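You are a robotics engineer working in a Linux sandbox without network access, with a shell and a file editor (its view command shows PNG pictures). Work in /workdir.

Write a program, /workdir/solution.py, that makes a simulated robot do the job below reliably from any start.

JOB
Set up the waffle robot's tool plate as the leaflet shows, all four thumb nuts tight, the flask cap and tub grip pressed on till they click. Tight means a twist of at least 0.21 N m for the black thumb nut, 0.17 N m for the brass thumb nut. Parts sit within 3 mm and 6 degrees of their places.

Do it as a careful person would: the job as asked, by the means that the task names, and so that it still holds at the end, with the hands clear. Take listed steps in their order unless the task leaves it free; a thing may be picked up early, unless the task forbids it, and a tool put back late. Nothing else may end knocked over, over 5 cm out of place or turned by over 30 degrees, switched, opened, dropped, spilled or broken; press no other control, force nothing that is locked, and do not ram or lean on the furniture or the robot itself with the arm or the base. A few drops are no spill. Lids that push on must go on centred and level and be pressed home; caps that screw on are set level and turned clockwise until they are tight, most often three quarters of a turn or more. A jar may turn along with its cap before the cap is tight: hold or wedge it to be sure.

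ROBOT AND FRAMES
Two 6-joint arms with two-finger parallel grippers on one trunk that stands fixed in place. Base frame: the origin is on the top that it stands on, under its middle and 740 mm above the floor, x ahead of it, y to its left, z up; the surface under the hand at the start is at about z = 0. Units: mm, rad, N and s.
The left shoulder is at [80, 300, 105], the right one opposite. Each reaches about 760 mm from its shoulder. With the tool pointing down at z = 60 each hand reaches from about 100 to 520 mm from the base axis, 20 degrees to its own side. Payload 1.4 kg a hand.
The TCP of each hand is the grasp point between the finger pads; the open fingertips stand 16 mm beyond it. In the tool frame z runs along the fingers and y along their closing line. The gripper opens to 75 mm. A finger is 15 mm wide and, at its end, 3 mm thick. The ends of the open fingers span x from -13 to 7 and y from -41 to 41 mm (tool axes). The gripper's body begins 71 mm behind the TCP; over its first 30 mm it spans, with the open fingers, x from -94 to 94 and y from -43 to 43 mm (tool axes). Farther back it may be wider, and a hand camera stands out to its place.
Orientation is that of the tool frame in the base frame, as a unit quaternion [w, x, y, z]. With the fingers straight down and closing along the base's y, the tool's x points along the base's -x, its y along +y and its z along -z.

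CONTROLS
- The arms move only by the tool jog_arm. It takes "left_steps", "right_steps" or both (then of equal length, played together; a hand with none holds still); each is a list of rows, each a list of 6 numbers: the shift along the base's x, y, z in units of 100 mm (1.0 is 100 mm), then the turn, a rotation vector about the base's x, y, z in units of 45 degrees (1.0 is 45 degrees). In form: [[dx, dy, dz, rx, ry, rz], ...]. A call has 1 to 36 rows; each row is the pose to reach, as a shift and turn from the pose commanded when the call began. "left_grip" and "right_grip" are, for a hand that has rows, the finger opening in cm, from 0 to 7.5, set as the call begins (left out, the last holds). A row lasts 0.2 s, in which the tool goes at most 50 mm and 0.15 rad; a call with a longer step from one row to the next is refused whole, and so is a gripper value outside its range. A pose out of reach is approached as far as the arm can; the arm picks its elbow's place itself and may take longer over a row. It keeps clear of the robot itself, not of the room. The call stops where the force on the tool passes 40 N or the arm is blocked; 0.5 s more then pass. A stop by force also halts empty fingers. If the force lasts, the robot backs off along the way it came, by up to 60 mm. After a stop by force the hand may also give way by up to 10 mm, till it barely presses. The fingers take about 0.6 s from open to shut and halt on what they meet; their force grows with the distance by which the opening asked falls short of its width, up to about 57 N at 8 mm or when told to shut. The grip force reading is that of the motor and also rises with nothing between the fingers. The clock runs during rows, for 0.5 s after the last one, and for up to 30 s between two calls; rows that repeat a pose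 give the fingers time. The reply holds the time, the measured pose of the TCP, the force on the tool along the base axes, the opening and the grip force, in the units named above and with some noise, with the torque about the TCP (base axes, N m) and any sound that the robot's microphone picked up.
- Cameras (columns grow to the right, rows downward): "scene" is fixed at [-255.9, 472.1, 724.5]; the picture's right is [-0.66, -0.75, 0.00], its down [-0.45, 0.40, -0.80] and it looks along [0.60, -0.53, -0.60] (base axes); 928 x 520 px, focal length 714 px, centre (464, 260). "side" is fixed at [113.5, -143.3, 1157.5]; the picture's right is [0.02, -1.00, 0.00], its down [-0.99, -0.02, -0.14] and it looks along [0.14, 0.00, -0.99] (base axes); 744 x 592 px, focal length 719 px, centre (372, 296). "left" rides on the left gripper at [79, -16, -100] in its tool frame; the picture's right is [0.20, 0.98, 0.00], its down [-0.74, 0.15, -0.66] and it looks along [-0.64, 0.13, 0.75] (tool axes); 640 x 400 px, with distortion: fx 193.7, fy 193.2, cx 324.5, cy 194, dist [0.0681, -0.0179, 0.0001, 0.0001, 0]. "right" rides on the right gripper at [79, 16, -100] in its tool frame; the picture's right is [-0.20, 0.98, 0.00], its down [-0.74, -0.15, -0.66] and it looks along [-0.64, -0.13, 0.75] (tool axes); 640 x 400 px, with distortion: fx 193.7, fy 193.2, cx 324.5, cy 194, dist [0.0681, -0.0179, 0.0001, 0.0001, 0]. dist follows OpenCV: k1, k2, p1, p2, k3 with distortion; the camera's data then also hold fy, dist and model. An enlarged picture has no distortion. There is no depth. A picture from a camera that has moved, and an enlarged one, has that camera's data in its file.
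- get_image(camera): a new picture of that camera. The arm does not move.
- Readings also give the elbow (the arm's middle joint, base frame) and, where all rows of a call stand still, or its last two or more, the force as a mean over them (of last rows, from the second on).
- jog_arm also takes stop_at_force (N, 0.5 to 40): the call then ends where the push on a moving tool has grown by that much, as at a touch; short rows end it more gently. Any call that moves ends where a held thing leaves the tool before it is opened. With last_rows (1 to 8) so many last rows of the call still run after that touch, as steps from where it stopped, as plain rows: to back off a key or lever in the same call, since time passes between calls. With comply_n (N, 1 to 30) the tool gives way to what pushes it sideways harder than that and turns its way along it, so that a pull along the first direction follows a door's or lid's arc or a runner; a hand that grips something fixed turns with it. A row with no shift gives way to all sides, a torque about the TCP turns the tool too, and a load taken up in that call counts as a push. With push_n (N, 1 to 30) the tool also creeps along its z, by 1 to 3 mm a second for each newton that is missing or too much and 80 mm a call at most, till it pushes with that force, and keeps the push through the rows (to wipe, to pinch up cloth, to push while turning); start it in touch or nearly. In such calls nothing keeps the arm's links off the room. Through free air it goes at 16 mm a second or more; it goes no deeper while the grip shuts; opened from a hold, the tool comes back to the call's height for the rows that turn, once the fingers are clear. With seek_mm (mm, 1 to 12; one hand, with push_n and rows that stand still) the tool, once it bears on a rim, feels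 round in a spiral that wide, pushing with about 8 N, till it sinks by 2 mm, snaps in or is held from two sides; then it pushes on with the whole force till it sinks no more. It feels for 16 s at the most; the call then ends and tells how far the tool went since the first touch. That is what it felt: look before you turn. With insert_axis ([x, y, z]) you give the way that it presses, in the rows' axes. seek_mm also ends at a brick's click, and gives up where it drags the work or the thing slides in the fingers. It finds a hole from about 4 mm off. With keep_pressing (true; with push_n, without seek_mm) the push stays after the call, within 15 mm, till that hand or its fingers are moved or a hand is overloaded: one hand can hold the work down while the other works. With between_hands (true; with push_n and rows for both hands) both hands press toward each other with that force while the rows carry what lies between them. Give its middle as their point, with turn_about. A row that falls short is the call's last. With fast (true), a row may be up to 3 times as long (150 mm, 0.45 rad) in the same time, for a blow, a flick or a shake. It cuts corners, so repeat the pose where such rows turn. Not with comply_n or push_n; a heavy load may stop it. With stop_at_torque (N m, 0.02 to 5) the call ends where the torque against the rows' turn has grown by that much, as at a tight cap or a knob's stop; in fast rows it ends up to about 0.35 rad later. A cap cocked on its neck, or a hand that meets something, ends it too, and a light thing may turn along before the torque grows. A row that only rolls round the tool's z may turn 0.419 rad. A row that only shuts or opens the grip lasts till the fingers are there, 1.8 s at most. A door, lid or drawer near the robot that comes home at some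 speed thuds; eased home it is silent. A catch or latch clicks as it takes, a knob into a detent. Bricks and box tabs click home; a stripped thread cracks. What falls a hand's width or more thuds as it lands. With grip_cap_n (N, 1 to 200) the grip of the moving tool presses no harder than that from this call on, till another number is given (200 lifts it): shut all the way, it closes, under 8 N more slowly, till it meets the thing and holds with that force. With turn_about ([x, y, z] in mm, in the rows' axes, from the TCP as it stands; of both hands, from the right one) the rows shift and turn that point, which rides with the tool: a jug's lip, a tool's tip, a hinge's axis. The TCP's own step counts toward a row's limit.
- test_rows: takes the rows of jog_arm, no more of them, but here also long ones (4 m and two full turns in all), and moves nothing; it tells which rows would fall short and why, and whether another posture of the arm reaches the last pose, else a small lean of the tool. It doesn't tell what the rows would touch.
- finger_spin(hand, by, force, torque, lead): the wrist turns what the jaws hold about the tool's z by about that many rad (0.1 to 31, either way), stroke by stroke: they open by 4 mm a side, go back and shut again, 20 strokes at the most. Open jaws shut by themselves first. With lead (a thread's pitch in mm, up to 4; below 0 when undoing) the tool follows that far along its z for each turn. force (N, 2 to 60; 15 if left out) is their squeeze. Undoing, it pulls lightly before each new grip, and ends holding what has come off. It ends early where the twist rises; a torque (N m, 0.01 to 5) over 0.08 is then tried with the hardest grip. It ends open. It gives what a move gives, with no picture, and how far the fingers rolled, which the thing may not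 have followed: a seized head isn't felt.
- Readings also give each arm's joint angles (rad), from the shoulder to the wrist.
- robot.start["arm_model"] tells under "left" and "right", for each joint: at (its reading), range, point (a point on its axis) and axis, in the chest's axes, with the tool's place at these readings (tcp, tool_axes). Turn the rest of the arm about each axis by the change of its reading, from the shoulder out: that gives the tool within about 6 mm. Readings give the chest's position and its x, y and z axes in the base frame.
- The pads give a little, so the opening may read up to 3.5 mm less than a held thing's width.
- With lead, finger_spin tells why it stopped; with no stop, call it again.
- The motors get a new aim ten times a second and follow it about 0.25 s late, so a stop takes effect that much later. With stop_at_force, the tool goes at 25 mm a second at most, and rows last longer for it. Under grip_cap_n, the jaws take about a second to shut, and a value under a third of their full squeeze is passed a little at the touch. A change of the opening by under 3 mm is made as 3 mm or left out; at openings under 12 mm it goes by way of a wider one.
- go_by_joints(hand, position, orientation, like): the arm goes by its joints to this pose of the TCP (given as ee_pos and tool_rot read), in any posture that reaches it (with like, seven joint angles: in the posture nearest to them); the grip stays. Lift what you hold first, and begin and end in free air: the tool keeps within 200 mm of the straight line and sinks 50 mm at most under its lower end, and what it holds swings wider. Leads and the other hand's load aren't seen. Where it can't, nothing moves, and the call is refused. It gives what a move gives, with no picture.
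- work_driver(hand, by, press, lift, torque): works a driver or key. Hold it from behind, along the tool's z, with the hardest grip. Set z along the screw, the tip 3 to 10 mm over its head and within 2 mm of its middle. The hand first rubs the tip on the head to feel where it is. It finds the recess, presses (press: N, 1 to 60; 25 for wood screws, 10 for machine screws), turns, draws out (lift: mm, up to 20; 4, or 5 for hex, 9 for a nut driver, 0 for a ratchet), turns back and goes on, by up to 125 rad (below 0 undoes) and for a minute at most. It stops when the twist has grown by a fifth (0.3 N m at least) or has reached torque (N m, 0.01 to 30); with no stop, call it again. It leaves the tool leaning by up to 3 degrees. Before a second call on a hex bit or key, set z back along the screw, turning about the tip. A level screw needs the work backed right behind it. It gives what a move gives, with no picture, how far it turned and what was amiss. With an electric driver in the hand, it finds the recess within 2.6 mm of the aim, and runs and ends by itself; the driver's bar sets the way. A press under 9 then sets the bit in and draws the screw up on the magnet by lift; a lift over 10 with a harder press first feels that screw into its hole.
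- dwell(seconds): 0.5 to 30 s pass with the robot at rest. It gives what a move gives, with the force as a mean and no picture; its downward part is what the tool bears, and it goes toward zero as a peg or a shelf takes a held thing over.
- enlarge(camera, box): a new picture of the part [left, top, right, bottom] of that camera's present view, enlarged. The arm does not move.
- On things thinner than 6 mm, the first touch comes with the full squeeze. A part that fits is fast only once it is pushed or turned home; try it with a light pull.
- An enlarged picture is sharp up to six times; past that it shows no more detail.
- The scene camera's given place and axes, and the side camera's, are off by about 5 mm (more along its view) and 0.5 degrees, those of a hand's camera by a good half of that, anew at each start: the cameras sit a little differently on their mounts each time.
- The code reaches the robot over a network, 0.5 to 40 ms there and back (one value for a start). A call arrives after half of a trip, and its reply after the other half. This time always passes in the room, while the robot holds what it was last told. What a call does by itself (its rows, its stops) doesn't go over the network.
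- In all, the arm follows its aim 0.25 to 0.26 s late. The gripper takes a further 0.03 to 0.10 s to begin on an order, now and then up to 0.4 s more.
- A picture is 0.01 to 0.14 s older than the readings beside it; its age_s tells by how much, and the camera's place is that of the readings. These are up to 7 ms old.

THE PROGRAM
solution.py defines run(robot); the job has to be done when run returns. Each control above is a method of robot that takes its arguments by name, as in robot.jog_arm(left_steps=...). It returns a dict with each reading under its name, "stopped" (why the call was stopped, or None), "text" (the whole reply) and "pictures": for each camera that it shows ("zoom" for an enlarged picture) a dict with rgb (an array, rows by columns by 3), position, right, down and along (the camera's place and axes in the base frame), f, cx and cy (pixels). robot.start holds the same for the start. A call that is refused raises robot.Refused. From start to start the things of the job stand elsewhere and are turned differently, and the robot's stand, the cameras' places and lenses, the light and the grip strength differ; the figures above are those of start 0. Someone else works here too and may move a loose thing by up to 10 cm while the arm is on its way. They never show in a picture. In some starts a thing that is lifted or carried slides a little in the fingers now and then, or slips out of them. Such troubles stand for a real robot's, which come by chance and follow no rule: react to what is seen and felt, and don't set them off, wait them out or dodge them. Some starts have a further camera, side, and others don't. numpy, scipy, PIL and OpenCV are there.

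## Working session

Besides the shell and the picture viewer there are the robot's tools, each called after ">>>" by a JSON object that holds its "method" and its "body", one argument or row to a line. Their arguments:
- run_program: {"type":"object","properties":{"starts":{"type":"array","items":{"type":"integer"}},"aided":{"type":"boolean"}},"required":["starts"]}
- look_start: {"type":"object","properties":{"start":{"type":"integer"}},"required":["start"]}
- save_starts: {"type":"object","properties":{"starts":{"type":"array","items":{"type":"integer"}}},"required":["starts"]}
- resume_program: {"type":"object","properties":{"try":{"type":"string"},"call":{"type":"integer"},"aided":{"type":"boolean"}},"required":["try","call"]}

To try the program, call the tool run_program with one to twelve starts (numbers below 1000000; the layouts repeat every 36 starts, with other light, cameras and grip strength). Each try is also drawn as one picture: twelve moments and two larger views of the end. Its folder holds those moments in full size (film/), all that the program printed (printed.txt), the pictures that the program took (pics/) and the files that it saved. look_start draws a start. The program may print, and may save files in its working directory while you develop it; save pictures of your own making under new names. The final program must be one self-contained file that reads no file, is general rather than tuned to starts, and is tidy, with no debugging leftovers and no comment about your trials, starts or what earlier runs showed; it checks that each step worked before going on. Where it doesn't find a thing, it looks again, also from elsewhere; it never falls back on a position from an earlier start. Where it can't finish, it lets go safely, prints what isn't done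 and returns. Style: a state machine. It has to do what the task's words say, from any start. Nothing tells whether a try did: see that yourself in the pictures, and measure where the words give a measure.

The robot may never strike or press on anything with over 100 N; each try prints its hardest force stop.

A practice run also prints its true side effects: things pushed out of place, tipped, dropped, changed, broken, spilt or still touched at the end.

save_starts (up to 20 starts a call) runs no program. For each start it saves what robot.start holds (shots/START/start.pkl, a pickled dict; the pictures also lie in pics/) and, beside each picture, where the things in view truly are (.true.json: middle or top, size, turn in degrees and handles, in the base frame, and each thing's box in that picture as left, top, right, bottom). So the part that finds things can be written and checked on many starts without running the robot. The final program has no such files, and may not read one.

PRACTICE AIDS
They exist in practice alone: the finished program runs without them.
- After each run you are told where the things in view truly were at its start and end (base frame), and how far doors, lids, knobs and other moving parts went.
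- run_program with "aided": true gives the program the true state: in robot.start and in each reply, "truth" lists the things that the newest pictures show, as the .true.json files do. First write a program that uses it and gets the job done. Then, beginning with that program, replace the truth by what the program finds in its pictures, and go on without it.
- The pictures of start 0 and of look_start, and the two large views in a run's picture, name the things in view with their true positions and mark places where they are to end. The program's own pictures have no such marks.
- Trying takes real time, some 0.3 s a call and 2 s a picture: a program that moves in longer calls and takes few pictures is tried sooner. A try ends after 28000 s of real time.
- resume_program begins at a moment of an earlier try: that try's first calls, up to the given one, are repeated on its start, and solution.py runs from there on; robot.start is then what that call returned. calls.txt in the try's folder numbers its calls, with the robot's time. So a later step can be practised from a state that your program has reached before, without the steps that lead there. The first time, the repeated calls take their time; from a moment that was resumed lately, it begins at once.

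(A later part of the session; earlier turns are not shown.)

```bash
cd /workdir && cat src/e_parts.py src/f_world2.py src/g_finder.py
```

```text
from d_views import *

# ------------------------------------------------------------------------------------- parts

UPRIGHT = np.eye(4)


def lowest(shape, pose):
    return apply(pose, np.vstack(shape.solids))[:, 2].min()


@dataclass
class Pinch:
    """A place where two faces of a part can be taken between the fingers."""
    centre: tuple
    axis: np.ndarray
    width: float
    depth: float  # how far the fingertips best reach beyond the centre
    cost: float = 0.0


@dataclass(eq=False)
class Kind:
    name: str
    shape: Shape
    colour: str = 'grey'
    core: tuple = ()  # width, length, bottom and top of the plain piece by which it is spotted
    pinches: tuple = ()
    count: int = 1
    folds: int = 1  # how many times it looks the same in a turn; 0 if it is round
    fixed: bool = False
    support: float = 0.5  # the share of its edges that a picture must show
    squeeze: float = 200.0  # the most that the fingers may press on it (N)
    play: float = 0.0  # how far it can shift in its seat
    reversible: bool = False  # it looks much the same turned end for end
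    plain: float = 0.75  # the share of its edges that a close picture usually shows at least
    tips: tuple = ((X, 0),)  # the ways it may lie on the table, the usual one first
    tumbles: tuple = ()  # further ways in which it may lie after a fall

    def doubt(self, pose, deviations):
        """The covariance of a twist of such a part. A round one's turn about its axis is left out."""
        root = np.diag(deviations)
        if not self.folds:
            root[3:] -= 0.99 * np.outer(pose[:3, 2], pose[:3, 2]) @ root[3:]
        return root @ root.T

    @cached_property
    def rests(self):
        tipped = [turn(axis, degrees * DEG) for axis, degrees in self.tips + self.tumbles]
        return [shift(z=-lowest(self.shape, each)) @ each for each in tipped]

    @cached_property
    def symmetries(self):
        count = self.folds or 24
        return np.array([turn(Z, 2 * np.pi * i / count) for i in range(count)])

    def mismatch(self, pose, other):
        """How far apart two poses of such a part are: their middles, and their turn."""
        turns = norm(rotvec(pose[:3, :3].T @ (other @ self.symmetries)[:, :3, :3]))
        if not self.folds:
            turns = np.arccos(np.clip(pose[:3, 2] @ other[:3, 2], -1, 1))
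        return norm(apply(pose, self.shape.middle) - apply(other, self.shape.middle)), turns.min()


def tab_pinch(kind):
    return Pinch((0, HOLE_Y[kind] + 11, 6), X, 30, 4)


OVER = ((X, 90), (X, 180))
KINDS = {kind.name: kind for kind in (
    Kind('plate', plate_shape(), 'grey', (350, 200, 0, 12), fixed=True),
    Kind('leaflet', leaflet_shape(), fixed=True),
    Kind('stand', stand_shape(), 'grey', (46, 46, 0, 52), folds=4, fixed=True),
    Kind('cradle', mount_shape('cradle'), 'blue', (58, 130, 0, 16),
         (Pinch((0, -45, 9), X, 58, 6), Pinch((0, -10, 9), X, 58, 6, 1),
          Pinch((0, 40, 9), X, 58, 6, 4), tab_pinch('cradle'))),
    Kind('holder', mount_shape('holder'), 'red', (58, 58, 0, 36),
         (tab_pinch('holder'), Pinch((0, -5, 22), X, 58, 10, 0.5), Pinch((0, 0, 24), Y, 58, 9, 2))),
    Kind('dock', mount_shape('dock'), 'black', (70, 54, 0, 12),
         (tab_pinch('dock'), Pinch((25, 0, 7), Y, 54, 4, 3), Pinch((-25, 0, 7), Y, 54, 4, 3)),
         plain=0.6),
    Kind('nut', nut_shape(28, 19, 8.7), 'black', (28, 28, 5, 16), (Pinch((0, 0, 10.5), X, 28, 7),),
         count=3, folds=0, plain=0.65, tumbles=OVER),
    Kind('body', fork_body_shape(), 'grey', (60, 44, 0, 16),
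         (Pinch((0, 0, 13), X, 60, 3.5), Pinch((0, 0, 13), Y, 44, 3.5), Pinch((0, 0, 8), X, 60, 5),
          Pinch((0, 0, 8), Y, 44, 5)), folds=2, play=1, tumbles=((X, 90), (Y, 90))),
    Kind('skewer', skewer_shape(), 'white', (12, 36, 0, 12),
         (Pinch((0, 0, 9.5), X, 12, 2), Pinch((0, 9, 9.5), X, 12, 2),
          Pinch((0, -9, 9.5), X, 12, 2, 0.5), Pinch((0, 0, 7), X, 12, 4),
          Pinch((0, 0, 11), Y, 36, 2, 4)), count=2, play=1),
    Kind('clamp', clamp_shape(), 'grey', (60, 36, 0, 16),
         (Pinch((0, 0, 9), X, 60, 6), Pinch((0, 0, 9), Y, 36, 6)), folds=2, play=1,
         tumbles=(*OVER, (Y, 90))),
    Kind('brass', nut_shape(24, 18, 6.6), 'yellow', (24, 24, 5, 16),
         (Pinch((0, 0, 10.5), X, 24, 7),), folds=0, tumbles=OVER),
    Kind('tub', tub_shape(), 'white', (50, 122, 0, 36),
         (Pinch((0, 10, 30), X, 50, 12), Pinch((0, 47, 26), X, 50, 10),
          Pinch((0, -30, 30), X, 50, 12, 2), Pinch((0, 48, 28), Y, 26, 6, 4)),
         support=0.45, plain=0.6, play=1),
    Kind('flask', flask_shape(), 'white', (46, 46, 14, 26), (Pinch((0, 0, 68), X, 21, 12),),
         folds=0, support=0.45, plain=0.65, play=1.3, tumbles=((X, 101),)),
    Kind('grip', grip_shape(), 'grey', (32, 22, 0, 27),
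         (Pinch((0, 0, 13.5), X, 32, 8), Pinch((0, 0, 13.5), X, 32, 2, 1),
          Pinch((0, 0, 13.5), Y, 22, 8), Pinch((0, 0, 13.5), Z, 27, 6, 1)),
         folds=2, reversible=True, plain=0.7, tips=((X, 90), (X, 0)), tumbles=((X, 180), (Y, 90))),
    Kind('cap', cap_shape(), 'yellow', (29, 29, 0, 18), (Pinch((0, 0, 10), X, 29, 7),), folds=0,
         tumbles=OVER),
    Kind('brush', brush_shape(), 'green', (30, 30, 48, 72), (Pinch((0, 0, 61), X, 30, 9),), folds=0,
         tumbles=((X, 88), (X, 180))),
    Kind('pull', pull_shape(), 'corded', (51, 37, 0, 32),
         (Pinch((0, 0, 18), Y, 37, 11), Pinch((0, 0, 18), X, 51, 11)), folds=2, support=0.45,
         plain=0.7, tumbles=(*OVER, (Y, 90))),
)}
OPEN_FINGERS = Kind('fingers', open_fingers_shape(), fixed=True, support=0.6)


@dataclass(eq=False)
class Step:
    """One part's place in the leaflet."""
    label: str
    part: str
    base: str  # the part that it sits on
    seat: tuple  # where it ends, in that part's frame
    travel: float  # how far above its seat it first meets anything
    bearing: float = 0.0  # how far above its seat it comes to rest by its own weight
    lead: float = 0.0  # the pitch of a nut's thread
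    twist: float = 0.0  # at which a nut is tight (N m)
    clicks: bool = False


def leaflet_steps():
    names = {'cradle': 'tub cradle', 'holder': 'flask holder', 'dock': 'fork dock'}
    for part, name in names.items():
        yield Step(name, part, 'plate', (STUD_X[part], STUD_Y - HOLE_Y[part], PLATE_TOP), 22)
    for part, name in names.items():
        yield Step(f'black nut of the {name}', 'nut', 'plate', (STUD_X[part], STUD_Y, 22), 12, 7, 1.25, 0.21)
    yield Step('fork body', 'body', 'dock', (0, 0, 4), 8)
    yield Step('left skewer', 'skewer', 'body', (-19, 0, 10), 6)
    yield Step('right skewer', 'skewer', 'body', (19, 0, 10), 6)
    yield Step('fork clamp', 'clamp', 'body', (0, 0, 19.5), 25.5)
    yield Step('brass nut', 'brass', 'body', (0, 0, 35.5), 9.5, 5.5, 1.0, 0.17)
    yield Step('batter tub', 'tub', 'cradle', (0, 0, 4), 12)
    yield Step('flask', 'flask', 'holder', (0, 0, 4), 32)
    yield Step('tub grip', 'grip', 'tub', (0, 50, 36), 10, 4, clicks=True)
    yield Step('flask cap', 'cap', 'flask', (0, 0, 78), 14, 5, clicks=True)
    yield Step('oil brush', 'brush', 'plate', (*TUBE, 16), 48)
    yield Step('pull block', 'pull', 'plate', (*PULL_PINS, PLATE_TOP), 14)
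from f_world import *

# ----------------------------------------------------------------------------------- terrain

FINGER_PROFILE = np.array([(15.8, -6, 2.7), (0, -20, 5.5), (-12, -30, 7.6), (-24, -40, 12.5),
                           (-33, -50, 16), (-54, -60, 25)])  # z, back edge, thickness


def finger_points():
    """Points on a finger whose pad is at y = 0."""
    levels = np.r_[np.arange(15.8, -13, -4.0), np.arange(-18, -55, -6.0)]
    back, thick = (np.interp(-levels, -FINGER_PROFILE[:, 0], FINGER_PROFILE[:, i]) for i in (1, 2))
    points = [(x, y, z) for z, rear, out in zip(levels, back, thick)
              for x, y in ((6, 0), (6, out), (-4, out), ((rear - 4) / 2, out), (rear, out / 2), (rear, 0))]
    return np.array(points + [(1, 0, 15.8), (1, 2.7, 15.8)])


FINGER_POINTS = finger_points()
BODY_POINTS = np.vstack([
    grid(np.linspace(-93, 8, 7), np.linspace(-48, 48, 7), [-62]),
    grid([-93], np.linspace(-42, 42, 7), [-49]), grid([-72], np.linspace(-42, 42, 7), [-44]),
    grid([25, 45, 65], [-20, 0, 20], [-100]), grid([76, 92], np.linspace(-32, 32, 5), [-95]),
    grid([104], np.linspace(-32, 32, 5), [-115]),
    [(-44 + r * np.cos(a), r * np.sin(a), z) for a in np.arange(16) * np.pi / 8
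     for r, z in ((45, -100), (95, -140))]])


def fingers_at(opening):
    points = FINGER_POINTS + Y * opening / 2
    return np.r_[points, points * (1, -1, 1)]


def outline_points(shape):
    """Points on a shape that stand for it when its way is checked."""
    return np.vstack([shape.creases[::4, :3], shape.flanks[::2, :3], shape.wires[::2, :3], *shape.solids])


class Terrain:
    """The height of everything on the table, widened by a narrow and by a broad margin."""
    CORNER, SIZE = np.array([-400.0, -1000.0]), (1300, 2000)

    def __init__(self, things, room=True):
        heights = np.zeros(self.SIZE, np.float32)
        if room:
            heights[int(770 - self.CORNER[0]):] = 600
            for x, y, radius, height in ((0, 0, 58, 75), (-25, 0, 45, 600), (60, 300, 52, 190),
                                         (60, -300, 52, 190)):
                cv2.circle(heights, self._cells(np.array([x, y]))[::-1].tolist(), radius, height, -1)
            for side in (1, -1):
                (x0, y0), (x1, y1) = self._cells(np.array([(15, 300 * side - 105), (105, 300 * side + 105)]))
                np.maximum(heights[x0:x1, y0:y1], 14, out=heights[x0:x1, y0:y1])
        for shape, pose in things:
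            for corners, planes in zip(shape.solids, shape.planes):
                self._add(heights, apply(pose, corners), planes @ inv(pose))
        self.bare = heights
        self.narrow, self.broad = (
            cv2.dilate(heights, cv2.getStructuringElement(cv2.MORPH_ELLIPSE, (size, size)))
            for size in (5, 19))

    def _cells(self, points):
        cells = (points[..., :2] + (0.5 - self.CORNER).astype(np.float32)).astype(np.int32)
        return np.clip(cells, 0, np.array(self.SIZE, np.int32) - 1)

    def _add(self, heights, corners, planes):
        cells = self._cells(corners)
        low, high = cells.min(0), cells.max(0) + 1
        inside = np.zeros(high - low, np.uint8)
        cv2.fillConvexPoly(inside, cv2.convexHull(cells[:, ::-1] - low[::-1]), 1)
        x, y = (np.arange(a, b) + offset for a, b, offset in zip(low, high, self.CORNER))
        top = np.full(inside.shape, corners[:, 2].max())
        for a, b, c, d in planes[planes[:, 2] > 0.3]:
            top = np.minimum(top, -(a * x[:, None] + b * y + d) / c)
        patch = heights[low[0]:high[0], low[1]:high[1]]
        np.maximum(patch, top * inside, out=patch, casting='unsafe')

    def under(self, heights, poses, points):
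        """Points that ride with each of the poses: their own heights and those beneath them."""
        placed = (np.c_[points, np.ones(len(points))].astype(np.float32)
                  @ np.swapaxes(poses[..., :3, :], -1, -2).astype(np.float32))
        cells = self._cells(placed)
        return placed[..., 2], heights[cells[..., 0], cells[..., 1]]

    def gap(self, heights, poses, points):
        return np.subtract(*self.under(heights, poses, points)).min(-1)

    def admits(self, tools, openings):
        """Whether the hand can come straight down to these poses."""
        free = self.gap(self.broad, tools, BODY_POINTS) > 4
        for opening in np.unique(openings):
            chosen = free & (openings == opening)
            free[chosen] = self.gap(self.narrow, tools[chosen], fingers_at(opening)) > 1.1
        return free


def tallest(bodies):
    return max((np.vstack(body.kind.shape.solids)[:, 2].max() for body in bodies), default=0.0)


def terrain_of(world, but=()):
    return Terrain([(body.kind.shape, body.local) for body in world.found()
                    if not body.hand and body not in but])
from f_world2 import *

# ------------------------------------------------------------------------------------ finder

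CELL = 2.0
AREA_X, AREA_Y = np.arange(-20, 740, CELL), np.arange(-900, 900, CELL)
AREA = grid(AREA_X, AREA_Y, [0]).reshape(len(AREA_X), len(AREA_Y), 3).astype(np.float32)


def ramp(values, low, high):
    return np.clip((values - low) / (high - low), 0, 1)


def colour_maps(view):
    """How much each pixel has each of the parts' colours, judged against the table's brown."""
    small = cv2.resize(view.smooth(1.2), None, fx=0.5, fy=0.5, interpolation=cv2.INTER_AREA)
    logs = np.log(small + 4)
    tones = np.dstack([logs[..., 1], logs[..., 0] - logs[..., 1], logs[..., 1] - logs[..., 2]])
    spots = AREA[20:300:4, ::4].reshape(-1, 3)
    samples = view.lookup(tones, view.project(spots[view.shows(spots)])[0])
    brown = samples[(samples[:, 0] > 3.7) & (abs(samples[:, 1:] - 0.35) < 0.27).all(1)]
    if len(brown) < 30:
        return None
    light, warm, yellow = np.moveaxis(tones - np.median(brown, 0), -1, 0)
    red = ramp(warm, 0.15, 0.4) * ramp(warm - yellow, 0.3, 0.6)
    blue = ramp(yellow + warm, -0.75, -1.0) * ramp(light, -1.6, -1.3)
    neutral = ramp(warm + yellow, -0.2, -0.38) * (1 - blue) * ramp(yellow, 0.05, -0.05)
    dark = ramp(light, -0.6, -1.0) * (1 - blue) * ramp(yellow, 0.8, 0.5)
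    black = np.maximum(dark, neutral * ramp(light, 0.0, -0.3))
    return {'red': red, 'blue': blue, 'black': black * (1 - red), 'corded': np.maximum(black, red),
            'grey': np.maximum(neutral, dark) * (1 - red), 'white': neutral * ramp(light, -0.5, -0.2),
            'brown': ramp(abs(warm) + abs(yellow), 0.4, 0.25) * ramp(light, -1.2, -0.9),
            'green': ramp(warm, -0.4, -0.7) * ramp(yellow, -0.2, 0.0),
            'yellow': ramp(yellow, 0.25, 0.6) * ramp(warm, -0.5, -0.3) * ramp(warm, 0.6, 0.4)}


def explained(world, view):
    """Where the picture shows the robot or a body that is already known."""
    mask = view.blocked.copy()
    things = [(shape, view.pose @ place) for shape, place in view.screens]
    things += [(body.kind.shape, world.pose(body)) for body in world.found()]
    for shape, pose in things:
        for corners in shape.solids[1 if shape is KINDS['plate'].shape else 0:]:
            view.fill(mask, apply(pose, corners))
    return cv2.dilate(mask, np.ones((5, 5), np.uint8))


def table_map(view, image, height):
    """An image as it lies on the level plane at a height; 0.5 where it tells nothing."""
    axes = view.pose[:3, :3].T
    ratio = image.shape[1] / view.size[0]
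    lens = np.array([[view.focal, 0, view.centre[0]], [0, view.focal, view.centre[1]], [0, 0, 1]])
    plane = np.c_[CELL * Y, CELL * X, np.array([AREA_X[0], AREA_Y[0], height]) - view.eye]
    homography = np.diag([ratio, ratio, 1]) @ lens @ axes @ plane
    flat = cv2.warpPerspective(image, homography, AREA.shape[1::-1], borderValue=0.5,
                               flags=cv2.INTER_LINEAR | cv2.WARP_INVERSE_MAP)
    depth = homography[2] @ np.array([0, 0, 1]) + np.add.outer(
        homography[2, 1] * np.arange(len(AREA_X)), homography[2, 0] * np.arange(len(AREA_Y)))
    return np.where(depth > 20, flat, np.float32(0.5))


def spot(view, paint, kind, rest):
    """Poses at which a patch of the kind's colour has the outline of its core, with scores."""
    width, length, bottom, top = kind.core
    middle = apply(rest, (0, 0, (bottom + top) / 2))
    width, length, height = abs(rest[:3, :3]) @ (width, length, top - bottom)
    patch = np.minimum(*(table_map(view, paint, middle[2] + side * (height / 2 - 1))
                         for side in (1, -1)))
    is_round = not kind.folds and abs(rest[2, 2]) > 0.9
    corner = width / 2 - 2.5 if is_round else 2.0
    spacing = (width + length) / 12
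    inner = rounded_outline(width - 5, length - 5, corner, spacing)[0]
    outer = rounded_outline(width + 8, length + 8, corner + 6.5, spacing)[0]
    probes = np.r_[inner, inner[::2] / 2, outer]
    inside = len(probes) - len(outer)
    weights = np.r_[np.full(inside, 0.5 / inside), np.full(len(outer), -0.5 / len(outer))]
    window = max(1, int(min(width, length) / CELL * 0.6))
    margin = int(np.hypot(width, length) / 2 / CELL) + 5
    stride = 3 if width > 200 else 1
    dense = cv2.blur(patch, (window, window)) > 0.68
    dense &= cv2.blur(patch, (2 * margin, 2 * margin)) < 0.93
    cells = np.argwhere(dense[::stride, ::stride]) * stride
    if not len(cells):
        return []
    patch = np.pad(patch, margin, constant_values=0.5)
    index = (cells + margin) @ (patch.shape[1], 1)
    quarters = 2 if abs(width - length) > 3 else 1
    yaws = [0.0] if is_round else np.pi / 2 * quarters * midpoints(int(quarters * margin / 1.6))
    scores = np.array([patch.ravel()[index[:, None] + (apply(turn(Z, yaw), probes)[:, :2] / CELL)
                       .round().astype(int) @ (patch.shape[1], 1)] @ weights + 0.5 for yaw in yaws])
    best, found = scores.max(0), []
    while len(found) < 4 + kind.count and best.max() > 0.7:
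        i = best.argmax()
        place = shift(*AREA[tuple(cells[i])]) @ turn(Z, yaws[scores[:, i].argmax()])
        alike = 4 if not kind.folds else kind.folds if abs(rest[2, 2]) > 0.9 else 1
        for quarter in range(0, max(4 // alike, 1), quarters):
            found_pose = place @ turn(Z, quarter * np.pi / 2) @ shift(-middle[0], -middle[1]) @ rest
            yield best[i], found_pose
        found.append(i)
        best[norm(cells - cells[i]) * CELL < min(max(width, length) / 2, 40)] = 0


@dataclass
class Sighting:
    kind: Kind
    seen: np.ndarray  # its pose in the camera's frame
    support: float
    patch: float
    shown: float  # the share of its edges that lie in the open

    @property
    def merit(self):
        return self.support + self.patch + 0.3 * self.shown + 2 * (0.25 - self.kind.support)


def try_pose(world, view, kind, pose, deviations, patch=0.85):
    """Fits a kind of part near a pose."""
    others = [(body.kind.shape, world.pose(body)) for body in world.found()]
    cov = kind.doubt(pose, deviations) + world.table_doubt(view, pose[:3, 3])
    for _ in range(2):
        edges = visible_edges(view, kind.shape, pose, others)
        if len(edges) < 20:
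            return None
        middle = apply(pose, kind.shape.middle)
        fit = refine(view, edges, middle, cov, search(view, edges, middle, cov), (2.0, 1.4, 1.0))
        pose, cov = fit.motion @ pose, cov / 25
        if fit.support < kind.support - 0.1:
            return None
    shown = len(edges) / len(kind.shape.edges(apply(inv(pose), view.eye))[0])
    return Sighting(kind, inv(view.pose) @ pose, fit.support, patch, shown)


def reversed_pose(world, view, body):
    """A part's pose turned end for end, if a picture shows its marks better that way."""
    kind, pose = body.kind, body.local
    turned = pose @ about(kind.shape.middle, np.r_[0, 0, 0, np.pi * Y])
    body.local = None
    fits = [try_pose(world, view, kind, each, spread(0.7, 0.3, 0.3, 1)) for each in (pose, turned)]
    body.local = pose
    return turned if all(fits) and fits[1].support > fits[0].support + 0.03 else None


def on_table(view, brown, kind, pose):
    """Whether the table's brown, or what is known to stand on it, surrounds a part."""
    width, length = kind.core[:2]
    ring = apply(pose, kind.shape.middle * (1, 1, 0)) * (1, 1, 0) + rounded_outline(
        *[np.hypot(width, length) + 30] * 2, np.hypot(width, length) / 2 + 15, 8)[0]
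    pixels = view.project(ring)[0]
    return np.where(view.within(pixels), view.lookup(brown, pixels), 0.5).mean() > 0.5


def sightings(world, view, kinds):
    """What a picture shows of these kinds of part, the most convincing first."""
    colours = colour_maps(view)
    if colours is None:
        return []
    known = cv2.resize(explained(world, view), colours['red'].shape[::-1],
                       interpolation=cv2.INTER_NEAREST)
    brown = np.where(known, 0.6, colours['brown'])
    for plate in world.named('plate'):
        if plate.local is not None:
            top = np.zeros_like(view.blocked)
            view.fill(top, apply(plate.local, plate.kind.shape.solids[0]))
            brown = np.maximum(brown, cv2.resize(top, brown.shape[::-1]))
    found = []
    for kind in kinds:
        paint = np.where(known, 0.5, colours[kind.colour]).astype(np.float32)
        size = spread(12, 0.3, 0.1, 3) if kind.name == 'plate' else spread(2, 0.3, 0.3, 5)
        found += [try_pose(world, view, kind, pose, size, patch) for rest in kind.rests[:len(kind.tips)]
                  for patch, pose in spot(view, paint, kind, rest) if on_table(view, brown, kind, pose)]
    return sorted(filter(None, found), key=lambda sighting: -sighting.merit)


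def overlapping(world, kind, pose):
    """The known bodies whose room a part at this pose would take up."""
    width, length, bottom, top = kind.core
    across = np.linspace(-0.4, 0.4, 5)
    points = apply(pose, grid(across * width, across * length, [(bottom + top) / 2]))
    points[:, 2] = lowest(kind.shape, pose) + 3
    backs = {body: inv(world.pose(body)) for body in world.found()}
    return [body for body, back in backs.items() if body.kind.shape.hides(
        apply(back, points), apply(back, pose[:3, 3] + 5000 * Z), 0).mean() > 0.18]


def enter(world, view, sighting):
    """Adds a sighted part to the world if the filter can square it with the picture."""
    kind, pose = sighting.kind, view.pose @ sighting.seen
    body = next(body for body in world.missing() if body.kind is kind)
    height = 0.1 if kind.core else 4
    world.put(body, world.settled(kind, pose), spread(30, height, height / 2, 5))
    body.merit, body.sure = sighting.merit, False
    if world.measure(view, body, pose @ inv(body.local)) < kind.support:
        body.local = None
    return body


def find_plate_and_leaflet(world, view):
    (plate,), (leaflet,) = world.named('plate'), world.named('leaflet')
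    if plate.local is None:
        for sighting in sightings(world, view, [plate.kind]):
            if plate.local is None and sighting.support > 0.8 and sighting.shown > 0.35:
                enter(world, view, sighting).sure = True
    if plate.local is not None and leaflet.local is None:
        sighting = try_pose(world, view, leaflet.kind, plate.local @ shift(-25, 262), spread(30, 1, 0.2, 4))
        if sighting and sighting.support > 0.85 and sighting.shown > 0.28:
            enter(world, view, sighting).sure = True


def scan(world, view, bar):
    """Refines the known bodies with a picture, adds new ones and replaces mistaken ones."""
    world.observe(view)
    for body in world.found():
        if body.misses >= 2 and not body.hand and not body.fitted:
            world.forget(body)
    judged = []
    for _ in range(3):
        count = len(world.missing())
        find_plate_and_leaflet(world, view)
        doubtful = {body: body.local for body in world.found() if not body.sure and body not in judged}
        for body in doubtful:
            body.local = None
        kinds = {body.kind: None for body in world.missing() if body.kind.name not in ('plate', 'leaflet')}
        found = sightings(world, view, kinds)
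        for body, pose in doubtful.items():
            body.local = pose
        for sighting in found:
            if sighting.merit > bar and sighting.shown > 0.7:
                judged += judge(world, view, sighting, judged)
        if len(world.missing()) >= count:
            break


def judge(world, view, sighting, judged):
    """Lets a sighting bear out a body, replace doubtful ones or add one. Tells which it is now."""
    kind = sighting.kind
    pose = world.settled(kind, view.pose @ sighting.seen)
    rivals = overlapping(world, kind, pose)
    for body in rivals:
        if body.kind is kind and body not in judged and kind.mismatch(pose, body.local)[1] < 15 * DEG:
            body.merit, body.sure = max(body.merit, sighting.merit), body.sure or sighting.shown > 0.9
            return [body]
    if any(body.sure or body in judged or body.merit > sighting.merit + 0.1 for body in rivals):
        return []
    others = [body for body in world.named(kind.name) if body.local is not None and body not in rivals]
    if len(others) == kind.count:
        weakest = min(others, key=lambda body: body.merit + 9 * (body.sure or body in judged))
        if weakest.sure or weakest in judged or weakest.merit > sighting.merit:
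            return []
        rivals.append(weakest)
    for body in rivals:
        body.local = None
    body = enter(world, view, sighting)
    return [body] if body.local is not None else []
```

```bash
cd /workdir && cat src/h_planner.py src/i_rig.py
```

```text
from g_hunt import *

# ----------------------------------------------------------------------------------- planner


@dataclass
class Move:
    """One pick and the placing that follows it."""
    hand: str
    grasp: np.ndarray  # the tool's pose in the part's frame
    centre: np.ndarray
    width: float
    twin: np.ndarray  # the symmetry by which the part is taken
    skew: float  # by how much the fingers meet it askew
    target: np.ndarray  # where the part is set down; for a final move, the symmetry at its goal
    final: bool


def skewed(tools, centres, skew):
    """Tool poses turned about upright axes through the centres (columns)."""
    turned = turn(Z, skew) @ tools
    turned[..., 3:] += centres - turn(Z, skew) @ centres
    return turned


def approach_opening(width, skew=0.0):
    return np.minimum(width + 14 + 50 * abs(skew), OPEN)


def release_opening(width):
    return width + 5


class Grasps:
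    """All the ways to hold one kind of part."""

    def __init__(self, kind):
        self.kind, rows = kind, []
        for pinch, side, angle, less in itertools.product(kind.pinches, (1, -1), range(0, 360, 10),
                                                          (0, 2, 4)):
            closing = pinch.axis * side
            along = rot(closing * angle * DEG) @ (Y if closing[2] else -Z)
            origin = pinch.centre + along * (pinch.depth - less - FINGER_PROFILE[0, 0])
            if side > 0 or kind.folds == 1 or closing[2]:
                rows.append((frame(np.c_[np.cross(closing, along), closing, along], origin),
                             (*pinch.centre, 1), pinch.width, pinch.cost + 0.3 * less))
        self.tools, self.centres, self.widths, self.costs = map(np.array, zip(*rows))
        self._clear = {}

    def clear_of_part(self, pose):
        """Which grasps come from above and past the part itself, as it lies at a pose."""
        up = pose[2, :3]
        key = tuple(np.round(up * 4) + 0.0)
        if key not in self._clear:
            level = frame(pose[:3, :3], (0, 0, 100))
            tools, terrain = level @ self.tools, Terrain([(self.kind.shape, level)], room=False)
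            clear = (tools[:, 2, 2] < -np.cos(62 * DEG)) & (abs(tools[:, 2, 1]) < 0.5)
            for openings in (approach_opening(self.widths), self.widths + 8):
                clear[clear] = terrain.admits(tools[clear], openings[clear])
            self._clear[key] = clear
        return self._clear[key]

    def rate(self, world, terrain, poses, rise, openings, spare=1.5 * DEG, skew=0.0):
        """What it costs each hand to use each grasp at each pose: [pose, hand, grasp]."""
        costs = np.full((len(poses), 2, len(self.tools)), np.inf)
        at, grasp = np.nonzero([self.clear_of_part(pose) for pose in poses])
        tools = skewed(poses[at] @ self.tools[grasp], poses[at] @ self.centres[grasp, :, None], skew)
        tilt = np.arccos(np.clip(-tools[:, 2, 2], -1, 1))
        own = self.costs[grasp] + 2.5 * tilt ** 2 + 0.3 * tilt
        spares = np.array([np.minimum(*(world.solve(hand, shift(z=height) @ tools)[1]
                                        for height in (0, rise))) for hand in SIDES])
        inner = np.array([norm(tools[:, :2, 3] - shoulder(hand)[:2]) for hand in SIDES])
        usable = spares > spare
        tried = usable.any(0)
        tried[tried] = terrain.admits(tools[tried], openings[grasp[tried]])
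        for i in range(2):
            good = usable[i] & tried
            strain = 2 * np.exp(-spares[i, good] / (4 * DEG)) + 3 * ramp(inner[i, good], 190, 110)
            costs[at[good], i, grasp[good]] = own[good] + strain
        return costs


def stopovers(world, kind, rests, terrain, count):
    """Free places on the table or the plate where a part can be set down and taken anew."""
    random = np.random.default_rng(0)
    points = outline_points(kind.shape)
    for rest in rests:
        wanted = count if kind.folds or abs(rest[2, 2]) < 0.9 else count // 8
        draws = random.uniform((130, -480, -np.pi), (480, 480, np.pi), (12 * wanted, 3))
        draws[::2, 1] /= 3
        draws = draws[abs(draws[:, 1] - world.named('plate')[0].local[1, 3]) < 520]
        middle = apply(rest, kind.shape.middle)
        poses = np.array([shift(x, y) @ turn(Z, yaw) @ shift(*-middle[:2]) @ rest for x, y, yaw in draws])
        floor = terrain.under(terrain.bare, poses, points)[1].min(1)
        ceiling = terrain.under(terrain.broad, poses, points)[1].max(1)
        poses[:, 2, 3] += floor
        yield from poses[(ceiling - floor < 1) & ((floor < 1) | (abs(floor - PLATE_TOP) < 1))][:wanted]


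REGRASP_COST = 5.0


def plan_move(world, body, step, goal, grasps, count=120):
    """The first move of the cheapest way to bring a body to its goal, or None."""
    kind, terrain = body.kind, terrain_of(world, but=[body])
    twins, skew = kind.symmetries, 0.0
    picks = grasps.rate(world, terrain, body.local @ twins, 10, approach_opening(grasps.widths))
    if not np.isfinite(picks).any():
        around = terrain_of(world)
        for skew in np.array([10, -10, 20, -20, 30, -30, 40, -40]) * DEG:
            picks = grasps.rate(world, around, body.local @ twins, 5,
                                approach_opening(grasps.widths, skew), 0.5 * DEG, skew)
            if np.isfinite(picks).any():
                break
    ends = grasps.rate(world, terrain, goal @ twins, step.travel + 8, release_opening(grasps.widths),
                       3 * DEG)
    tilt = np.arccos(np.clip(-grasps.tools[:, 2, 2], -1, 1))
    ends += (30 if step.clicks else 6) * tilt ** 2
    targets, placings = twins, ends
    if not np.isfinite(picks).any() or not np.isfinite(ends).any():
        return None
    if skew or (picks.min(0) + ends.min(0)).min() > picks.min() + ends.min() + REGRASP_COST:
        up = body.local[2, :3] @ twins[:, :3, :3]
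        way = next((i for i, rest in enumerate(kind.rests) if (up @ rest[2, :3]).max() > 0.8), 0)
        rests = [rest for i, rest in enumerate(kind.rests) if i == way or rest[2, 2] > (0.9, -0.5)[way > 0]]
        stops = np.array(list(stopovers(world, kind, rests, terrain, count)))
        turned = (stops[:, None] @ twins).reshape(-1, 4, 4)
        stays = grasps.rate(world, terrain, turned, 15, approach_opening(grasps.widths), 4 * DEG)
        targets = np.r_[targets, turned]
        for _ in range(3):
            onward = (stays + placings.min(0)).reshape(len(stops), -1).min(1) + REGRASP_COST
            onward += 0.05 * stops[:, 2, 3]
            placings = np.r_[ends, stays + np.repeat(onward, len(twins))[:, None, None]]
        if skew:
            placings[:len(twins)] = np.inf
    totals = picks + placings.min(0)
    if not np.isfinite(totals).any():
        return None
    twin, hand, grasp = np.unravel_index(totals.argmin(), totals.shape)
    target = placings[:, hand, grasp].argmin()
    return Move(list(SIDES)[hand], grasps.tools[grasp], grasps.centres[grasp], grasps.widths[grasp],
                twins[twin], skew, targets[target], target < len(twins))


def plan_stroke(world, body, seat):
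    """The hand, and the tool's poses on a nut, for the longest clockwise stroke on it."""
    pinch = body.kind.pinches[0]
    grasp = shift(z=pinch.centre[2] - pinch.depth + FINGER_PROFILE[0, 0] + 0.5) @ FINGERS_DOWN
    grasps = np.array([turn(Z, -angle * DEG) @ grasp for angle in range(0, 720, 5)])
    tools = shift(*seat) @ grasps
    free = terrain_of(world, but=[body]).admits(tools, np.full(len(tools), pinch.width + 12))
    strokes = []
    for hand in SIDES:
        good = free & (np.minimum(*(world.solve(hand, shift(z=z) @ tools)[1] for z in (0, 25))) > 5 * DEG)
        for fits, run in itertools.groupby(range(len(tools)), good.__getitem__):
            strokes.append((hand, grasps[list(run) if fits else []]))
    return max(strokes, key=lambda stroke: len(stroke[1]))


def raised(world, hand, tools, heights):
    """Tool poses lifted by each of the heights and leant outward as far as the arm needs it.

    Gives the poses, their joint readings and whether they are in reach, as [pose, height].
    """
    outward = unit((tools[:, :3, 3] - shoulder(hand)) * (1, 1, 0))
    leans = np.cross(outward, Z)[:, None] * (np.arange(0, 70, 2) * DEG)[:, None]
    turns = Rotation.from_rotvec(leans.reshape(-1, 3)).as_matrix().reshape(len(tools), 1, -1, 3, 3)
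    poses = np.tile(tools[:, None, None], (1, len(heights), turns.shape[2], 1, 1))
    poses[..., :3, :3] = turns @ poses[..., :3, :3]
    poses[..., 2, 3] += np.array(heights)[:, None]
    joints, spare = world.solve(hand, poses)
    good = spare >= np.clip(world.solve(hand, tools)[1], 0, 1.5 * DEG)[:, None, None] - 1e-6
    first = (*np.indices(good.shape[:2]), np.where(good.any(2), good.argmax(2), spare.argmax(2)))
    return poses[first], joints[first], good.any(2)


def plan_lookouts(world, point, count):
    """Hands and joint readings from which their cameras see a point from different sides."""
    postures = [(hand, posture(hand, (yaw, *arm, pitch, *wrist))) for hand, yaw, arm, pitch, wrist in itertools.product(
        SIDES, range(-80, 91, 10), ((-25, 12), (-10, 5), (5, -5), (20, -20), (35, -42)), (-6, -25),
        ((0, 0), (20, -90), (-20, 90)))]
    tools = np.array([tool_pose(hand, joints) for hand, joints in postures])
    cameras = tools @ np.array([camera_mount(hand) for hand, _ in postures])
    seen = np.einsum('nab,na->nb', cameras[:, :3, :3], point - cameras[:, :3, 3])
    costs = 250 * norm(unit(seen) - unit(np.array([0, -0.2, 1]))) + abs(norm(seen) - 260)
    terrain = terrain_of(world)
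    costs[terrain.gap(np.maximum(terrain.broad, 100), tools, np.r_[BODY_POINTS, fingers_at(OPEN)]) < 30] = np.inf
    for _ in range(count):
        best = costs.argmin()
        yield postures[best]
        costs += 250 * ramp(norm(cameras[:, :3, 3] - cameras[best, :3, 3]), 170, 40)


def plan_way(world, hand, goal, opening, floor=0.0):
    """Joint readings that take the hand and its load over everything to the goal readings."""
    start = world.joints[hand]
    line = np.linspace(start, goal, int(max(abs(goal - start) * (30, 30, 25, 20, 20, 11))) + 2)
    tools = np.array([world.tool(hand, joints) for joints in line])
    loads = [apply(body.local, outline_points(body.kind.shape)) for body in world.found() if body.hand == hand]
    points = np.vstack([BODY_POINTS, fingers_at(opening)[::3], *loads])
    poses, joints, in_reach = raised(world, hand, tools, np.arange(0, 330, 10))
    joints += (line - world.solve(hand, tools)[0])[:, None]
    terrain = terrain_of(world)
    floor = max(floor, PLATE_TOP, min(tallest(world.missing()), 140))
    blocked = terrain.gap(np.maximum(terrain.broad, floor), poses, points) < 14
    levels = np.arange(blocked.shape[1])
    needs = np.minimum((blocked * (levels + 1)).max(1), (in_reach * levels).max(1))
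    index = np.arange(len(line))
    chosen = (needs - np.maximum(abs(index[:, None] - index) - 1, 0)).max(1)
    chosen = np.minimum(chosen, (in_reach * levels).max(1))
    return np.r_[joints[0, :chosen[0]], joints[index, chosen], joints[-1, :chosen[-1]][::-1]]
from h_planner import *

# --------------------------------------------------------------------------------------- rig

ROW_UNITS = np.repeat([100.0, np.pi / 4], 3)
DEAD_BANDS = np.array([0.05, 0.12, 0.1, 0.15, 0.19, 0.26]) * DEG
PARK = (-60, -8, -18, -8, 0, 0)


class Slipped(Exception):
    """The load has left the fingers."""


class Blocked(Exception):
    """A move through what should be free air was stopped."""


def distorted(picture, rays):
    """The pixels of a camera at which rays (x / z and y / z) arrive."""
    k1, k2 = picture.get('dist', (0, 0))[:2]
    square = np.minimum((rays ** 2).sum(-1, keepdims=True), 3.5)
    return rays * (1 + k1 * square + k2 * square ** 2) * picture['f'] + (picture['cx'], picture['cy'])


class Servo:
    """Leads an arm's commands so that its soft, sticky joints end at the readings asked for.

    Each joint trails its command by a sag and, along its way, by a dead band. Both are learnt.
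    """

    def __init__(self, hand, pose):
        self.hand, self.command, self.ways = hand, pose, np.zeros(6)
        self.trails = np.c_[np.zeros(6), DEAD_BANDS]
        self.cov = np.array([np.diag([0.3 * DEG, 0.4 * band]) ** 2 for band in DEAD_BANDS])

    def lead(self, start, rows):
        """The poses to command for rows of joint readings."""
        poses = []
        for before, joints in zip([start, *rows], rows):
            self.ways = np.clip(self.ways + (joints - before) / (0.06 * DEG), -1, 1)
            self.cov[:, 0, 0] += (0.012 * DEG) ** 2 + (0.3 * DEG) ** 2 * norm(joints - before)
            poses.append(tool_pose(self.hand, joints + self.trails[:, 0] + self.trails[:, 1] * self.ways))
        return poses

    def learn(self, joints):
        """Takes in the readings at the end of a move through free air."""
        shares = np.c_[np.ones(6), self.ways]
        misses = solve_joints(self.hand, self.command)[0] - joints - (shares * self.trails).sum(1)
        shared = np.einsum('jab,jb->ja', self.cov, shares)
        gains = shared / ((shared * shares).sum(1, keepdims=True) + (0.07 * DEG) ** 2)
        self.trails += gains * misses[:, None]
        self.trails[:, 1] = np.clip(self.trails[:, 1], 0, 3 * DEAD_BANDS)
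        self.cov -= gains[:, :, None] * shared[:, None]

    def restart(self, pose):
        """After a stop, the robot goes on from its measured pose."""
        self.command, self.ways = pose, np.zeros(6)
        self.cov[:, 0, 0] += (0.2 * DEG) ** 2


class Rig:
    """The robot's arms and cameras, kept in step with the world."""

    def __init__(self, robot):
        self.robot, self.reply, self.lenses = robot, robot.start, robot.start['pictures']
        self.fixed_cameras = [camera for camera in self.lenses if camera not in SIDES]
        self.servos = {hand: Servo(hand, read_pose(robot.start, hand)) for hand in SIDES}
        self.camera_shifts = {hand: [] for hand in SIDES}
        self.world = World(self.fixed_cameras, {hand: self.readings(hand) for hand in SIDES})
        self.fingers_seen, self.parked, self.moving, self.clicks = set(), set(), None, 0

    def gap(self, hand):
        return self.reply[hand + '_finger_gap']

    def readings(self, hand):
        return solve_joints(hand, read_pose(self.reply, hand))[0]

    def load(self, hand):
        return next((body for body in self.world.found() if body.hand == hand), None)

    def note(self, reply):
        """Takes in the readings and sounds of a reply."""
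        self.reply = reply
        self.clicks += any(sound in reply['text'].partition('heard:')[2] for sound in ('click', 'snap'))
        for hand in SIDES:
            self.world.follow(hand, self.readings(hand))

    def play(self, hand, rows, touching=False, opening=None, **options):
        """Takes an arm through rows of joint readings. Tells whether it got to their end."""
        self.moving = hand
        self.parked.discard(hand)
        servo = self.servos[hand]
        commands = servo.lead(self.world.joints[hand], rows)
        if opening is not None:
            options[hand + '_grip'] = float(opening) / 10
            commands.insert(0, servo.command)
        for call in np.array_split(commands, (len(commands) + 35) // 36):
            options[hand + '_steps'] = [(twist_between(servo.command, each) / ROW_UNITS).tolist()
                                        for each in call]
            self.note(self.robot.jog_arm(**options))
            servo.command, stopped, load = call[-1], self.reply['stopped'], self.load(hand)
            if stopped:
                servo.restart(read_pose(self.reply, hand))
            if load and self.gap(hand) < load.width - 6:
                raise Slipped
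            if stopped:
                if not touching:
                    raise Blocked
                return False
        if not touching:
            servo.learn(self.readings(hand))
        return True

    def follow(self, hand, way, stride, sweep, **options):
        """Goes through a list of joint readings in rows of at most so many mm and rad."""
        way = np.r_[[self.world.joints[hand]], way]
        fine = np.vstack([np.linspace(start, end, int(abs(end - start).max() / 0.04) + 1, endpoint=False)
                          for start, end in zip(way, way[1:])] + [way[-1]])
        poses = [tool_pose(hand, joints) for joints in fine]
        twists = np.array([twist_between(*pair) for pair in zip(poses, poses[1:])])
        marks = np.r_[0, np.cumsum(np.maximum(norm(twists[:, :3]) / stride, norm(twists[:, 3:]) / sweep))]
        paces = np.ones(int(marks[-1]) + 1)
        if marks[-1] > 3 and stride > 15:
            paces = np.r_[0.3, 0.6, paces[2:], 0.6, 0.35, 0.15]
        rows = np.array([np.interp(np.cumsum(paces) / paces.sum() * marks[-1], marks, joint)
                         for joint in fine.T]).T
        return self.play(hand, rows, **options)

    def trace(self, hand, poses, stride=8, sweep=0.08, **options):
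        """Takes the tool through true poses that lie close together."""
        return self.follow(hand, [self.world.readings_for(hand, pose) for pose in poses], stride, sweep,
                           **options)

    def glide(self, hand, pose, stride=8, **options):
        return self.trace(hand, [pose], stride, **options)

    def settle(self, hand, pose, within):
        """Glides to a true pose and works off what the joints' friction leaves."""
        for _ in range(3):
            self.glide(hand, pose)
            error = twist_between(self.world.tool(hand), pose)
            if norm(error[:2]) < within and abs(error[2]) < 1.5 and norm(error[3:]) < 1.5 * within * DEG:
                break

    def rise(self, hand, height, **options):
        """Takes the tool straight up, leaning it where the arm needs that."""
        heights = np.linspace(0, height, int(height / 8) + 2)[1:]
        self.trace(hand, raised(self.world, hand, self.world.tool(hand)[None], heights)[0][0], **options)

    def swing(self, hand, joints, floor=0.0):
        """Takes an arm over everything to new joint readings, with the other arm out of the way."""
        for other in SIDES:
            if other != hand:
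                self.park(other)
        way = plan_way(self.world, hand, joints, self.gap(hand), floor)
        self.follow(hand, way, *((22, 0.11) if self.load(hand) else (32, 0.13)))

    def travel(self, hand, pose, above, floor=0.0):
        """Swings to a place straight over a true pose."""
        self.swing(hand, raised(self.world, hand, pose[None], [above])[1][0, 0], floor)

    def descend(self, hand, pose, above):
        """Comes straight down to a place over a true pose."""
        start = max((self.world.tool(hand) - pose)[2, 3], above)
        heights = np.linspace(start, above, int((start - above) / 10) + 2)[1:]
        self.trace(hand, raised(self.world, hand, pose[None], heights)[0][0], 14)

    def park(self, hand):
        if hand not in self.parked:
            floor = tallest(self.world.loose_parts())
            self.follow(hand, plan_way(self.world, hand, posture(hand, PARK), self.gap(hand), floor), 36, 0.13)
            self.parked.add(hand)

    def open(self, hand, opening):
        self.play(hand, [], True, opening)

    def shut(self, hand, force):
        self.play(hand, [], True, 0, grip_cap_n=force)

    def look(self, camera, points, focal=0.0):
        """A view of some points: one enlarged picture, or several for at least this focal length."""
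        lens, world = self.lenses[camera], self.world
        size = np.array(lens['rgb'].shape[1::-1])
        pose = world.tool(camera) @ world.mount(camera) if camera in SIDES else picture_pose(lens)
        local = apply(inv(pose), points)
        rays = local[local[:, 2] > 25, :2] / local[local[:, 2] > 25, 2:]
        rays = rays[(abs(distorted(lens, rays) - size / 2) < size / 2).all(1)]
        if not len(rays):
            return None
        low, high = rays.min(0), rays.max(0)
        span = size / (focal or min(6 * lens['f'], *(size / (high - low + 1e-3))))
        counts = np.ceil((high - low) / span * 1.03 if focal else np.ones(2)).astype(int)
        whole = self.robot.get_image(camera=camera)['pictures'][camera] if counts.max() > 1 else None
        tiles = []
        for place in grid(*[np.linspace(0, 1, count) if count > 1 else [0.5] for count in counts]):
            start = low + (high - low - span) * place
            if ((rays >= start) & (rays <= start + span)).all(1).any():
                pixels = np.clip(distorted(lens, start + span * grid((0, 1), (0, 1))), 0, size)
                box = [*pixels.min(0).tolist(), *pixels.max(0).tolist()]
                tiles.append(self.robot.enlarge(camera=camera, box=box)['pictures']['zoom'])
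        return self._view(camera, stitch(whole, tiles) if whole else tiles[0])

    def _view(self, camera, picture):
        view, world = View(camera, picture), self.world
        if camera in SIDES:
            tool, shifts = view.given @ inv(camera_mount(camera)), self.camera_shifts[camera]
            shifts.append(read_pose(self.reply, camera)[:3, 3] - tool[:3, 3])
            view.joints = solve_joints(camera, shift(*np.median(shifts, 0)) @ tool)[0]
            world.follow(camera, view.joints)
            if camera not in self.fingers_seen and self.gap(camera) > OPEN - 1 and world.observe_fingers(view):
                self.fingers_seen.add(camera)
            back, half = inv(world.mount(camera)), self.gap(camera) / 2
            view.screens = [(PALM, back), *[(FINGERS[side], back @ shift(y=side * half)) for side in FINGERS]]
        world.aim(view)
        block_robot(view, {hand: world.links(hand) for hand in SIDES})
        return view
```

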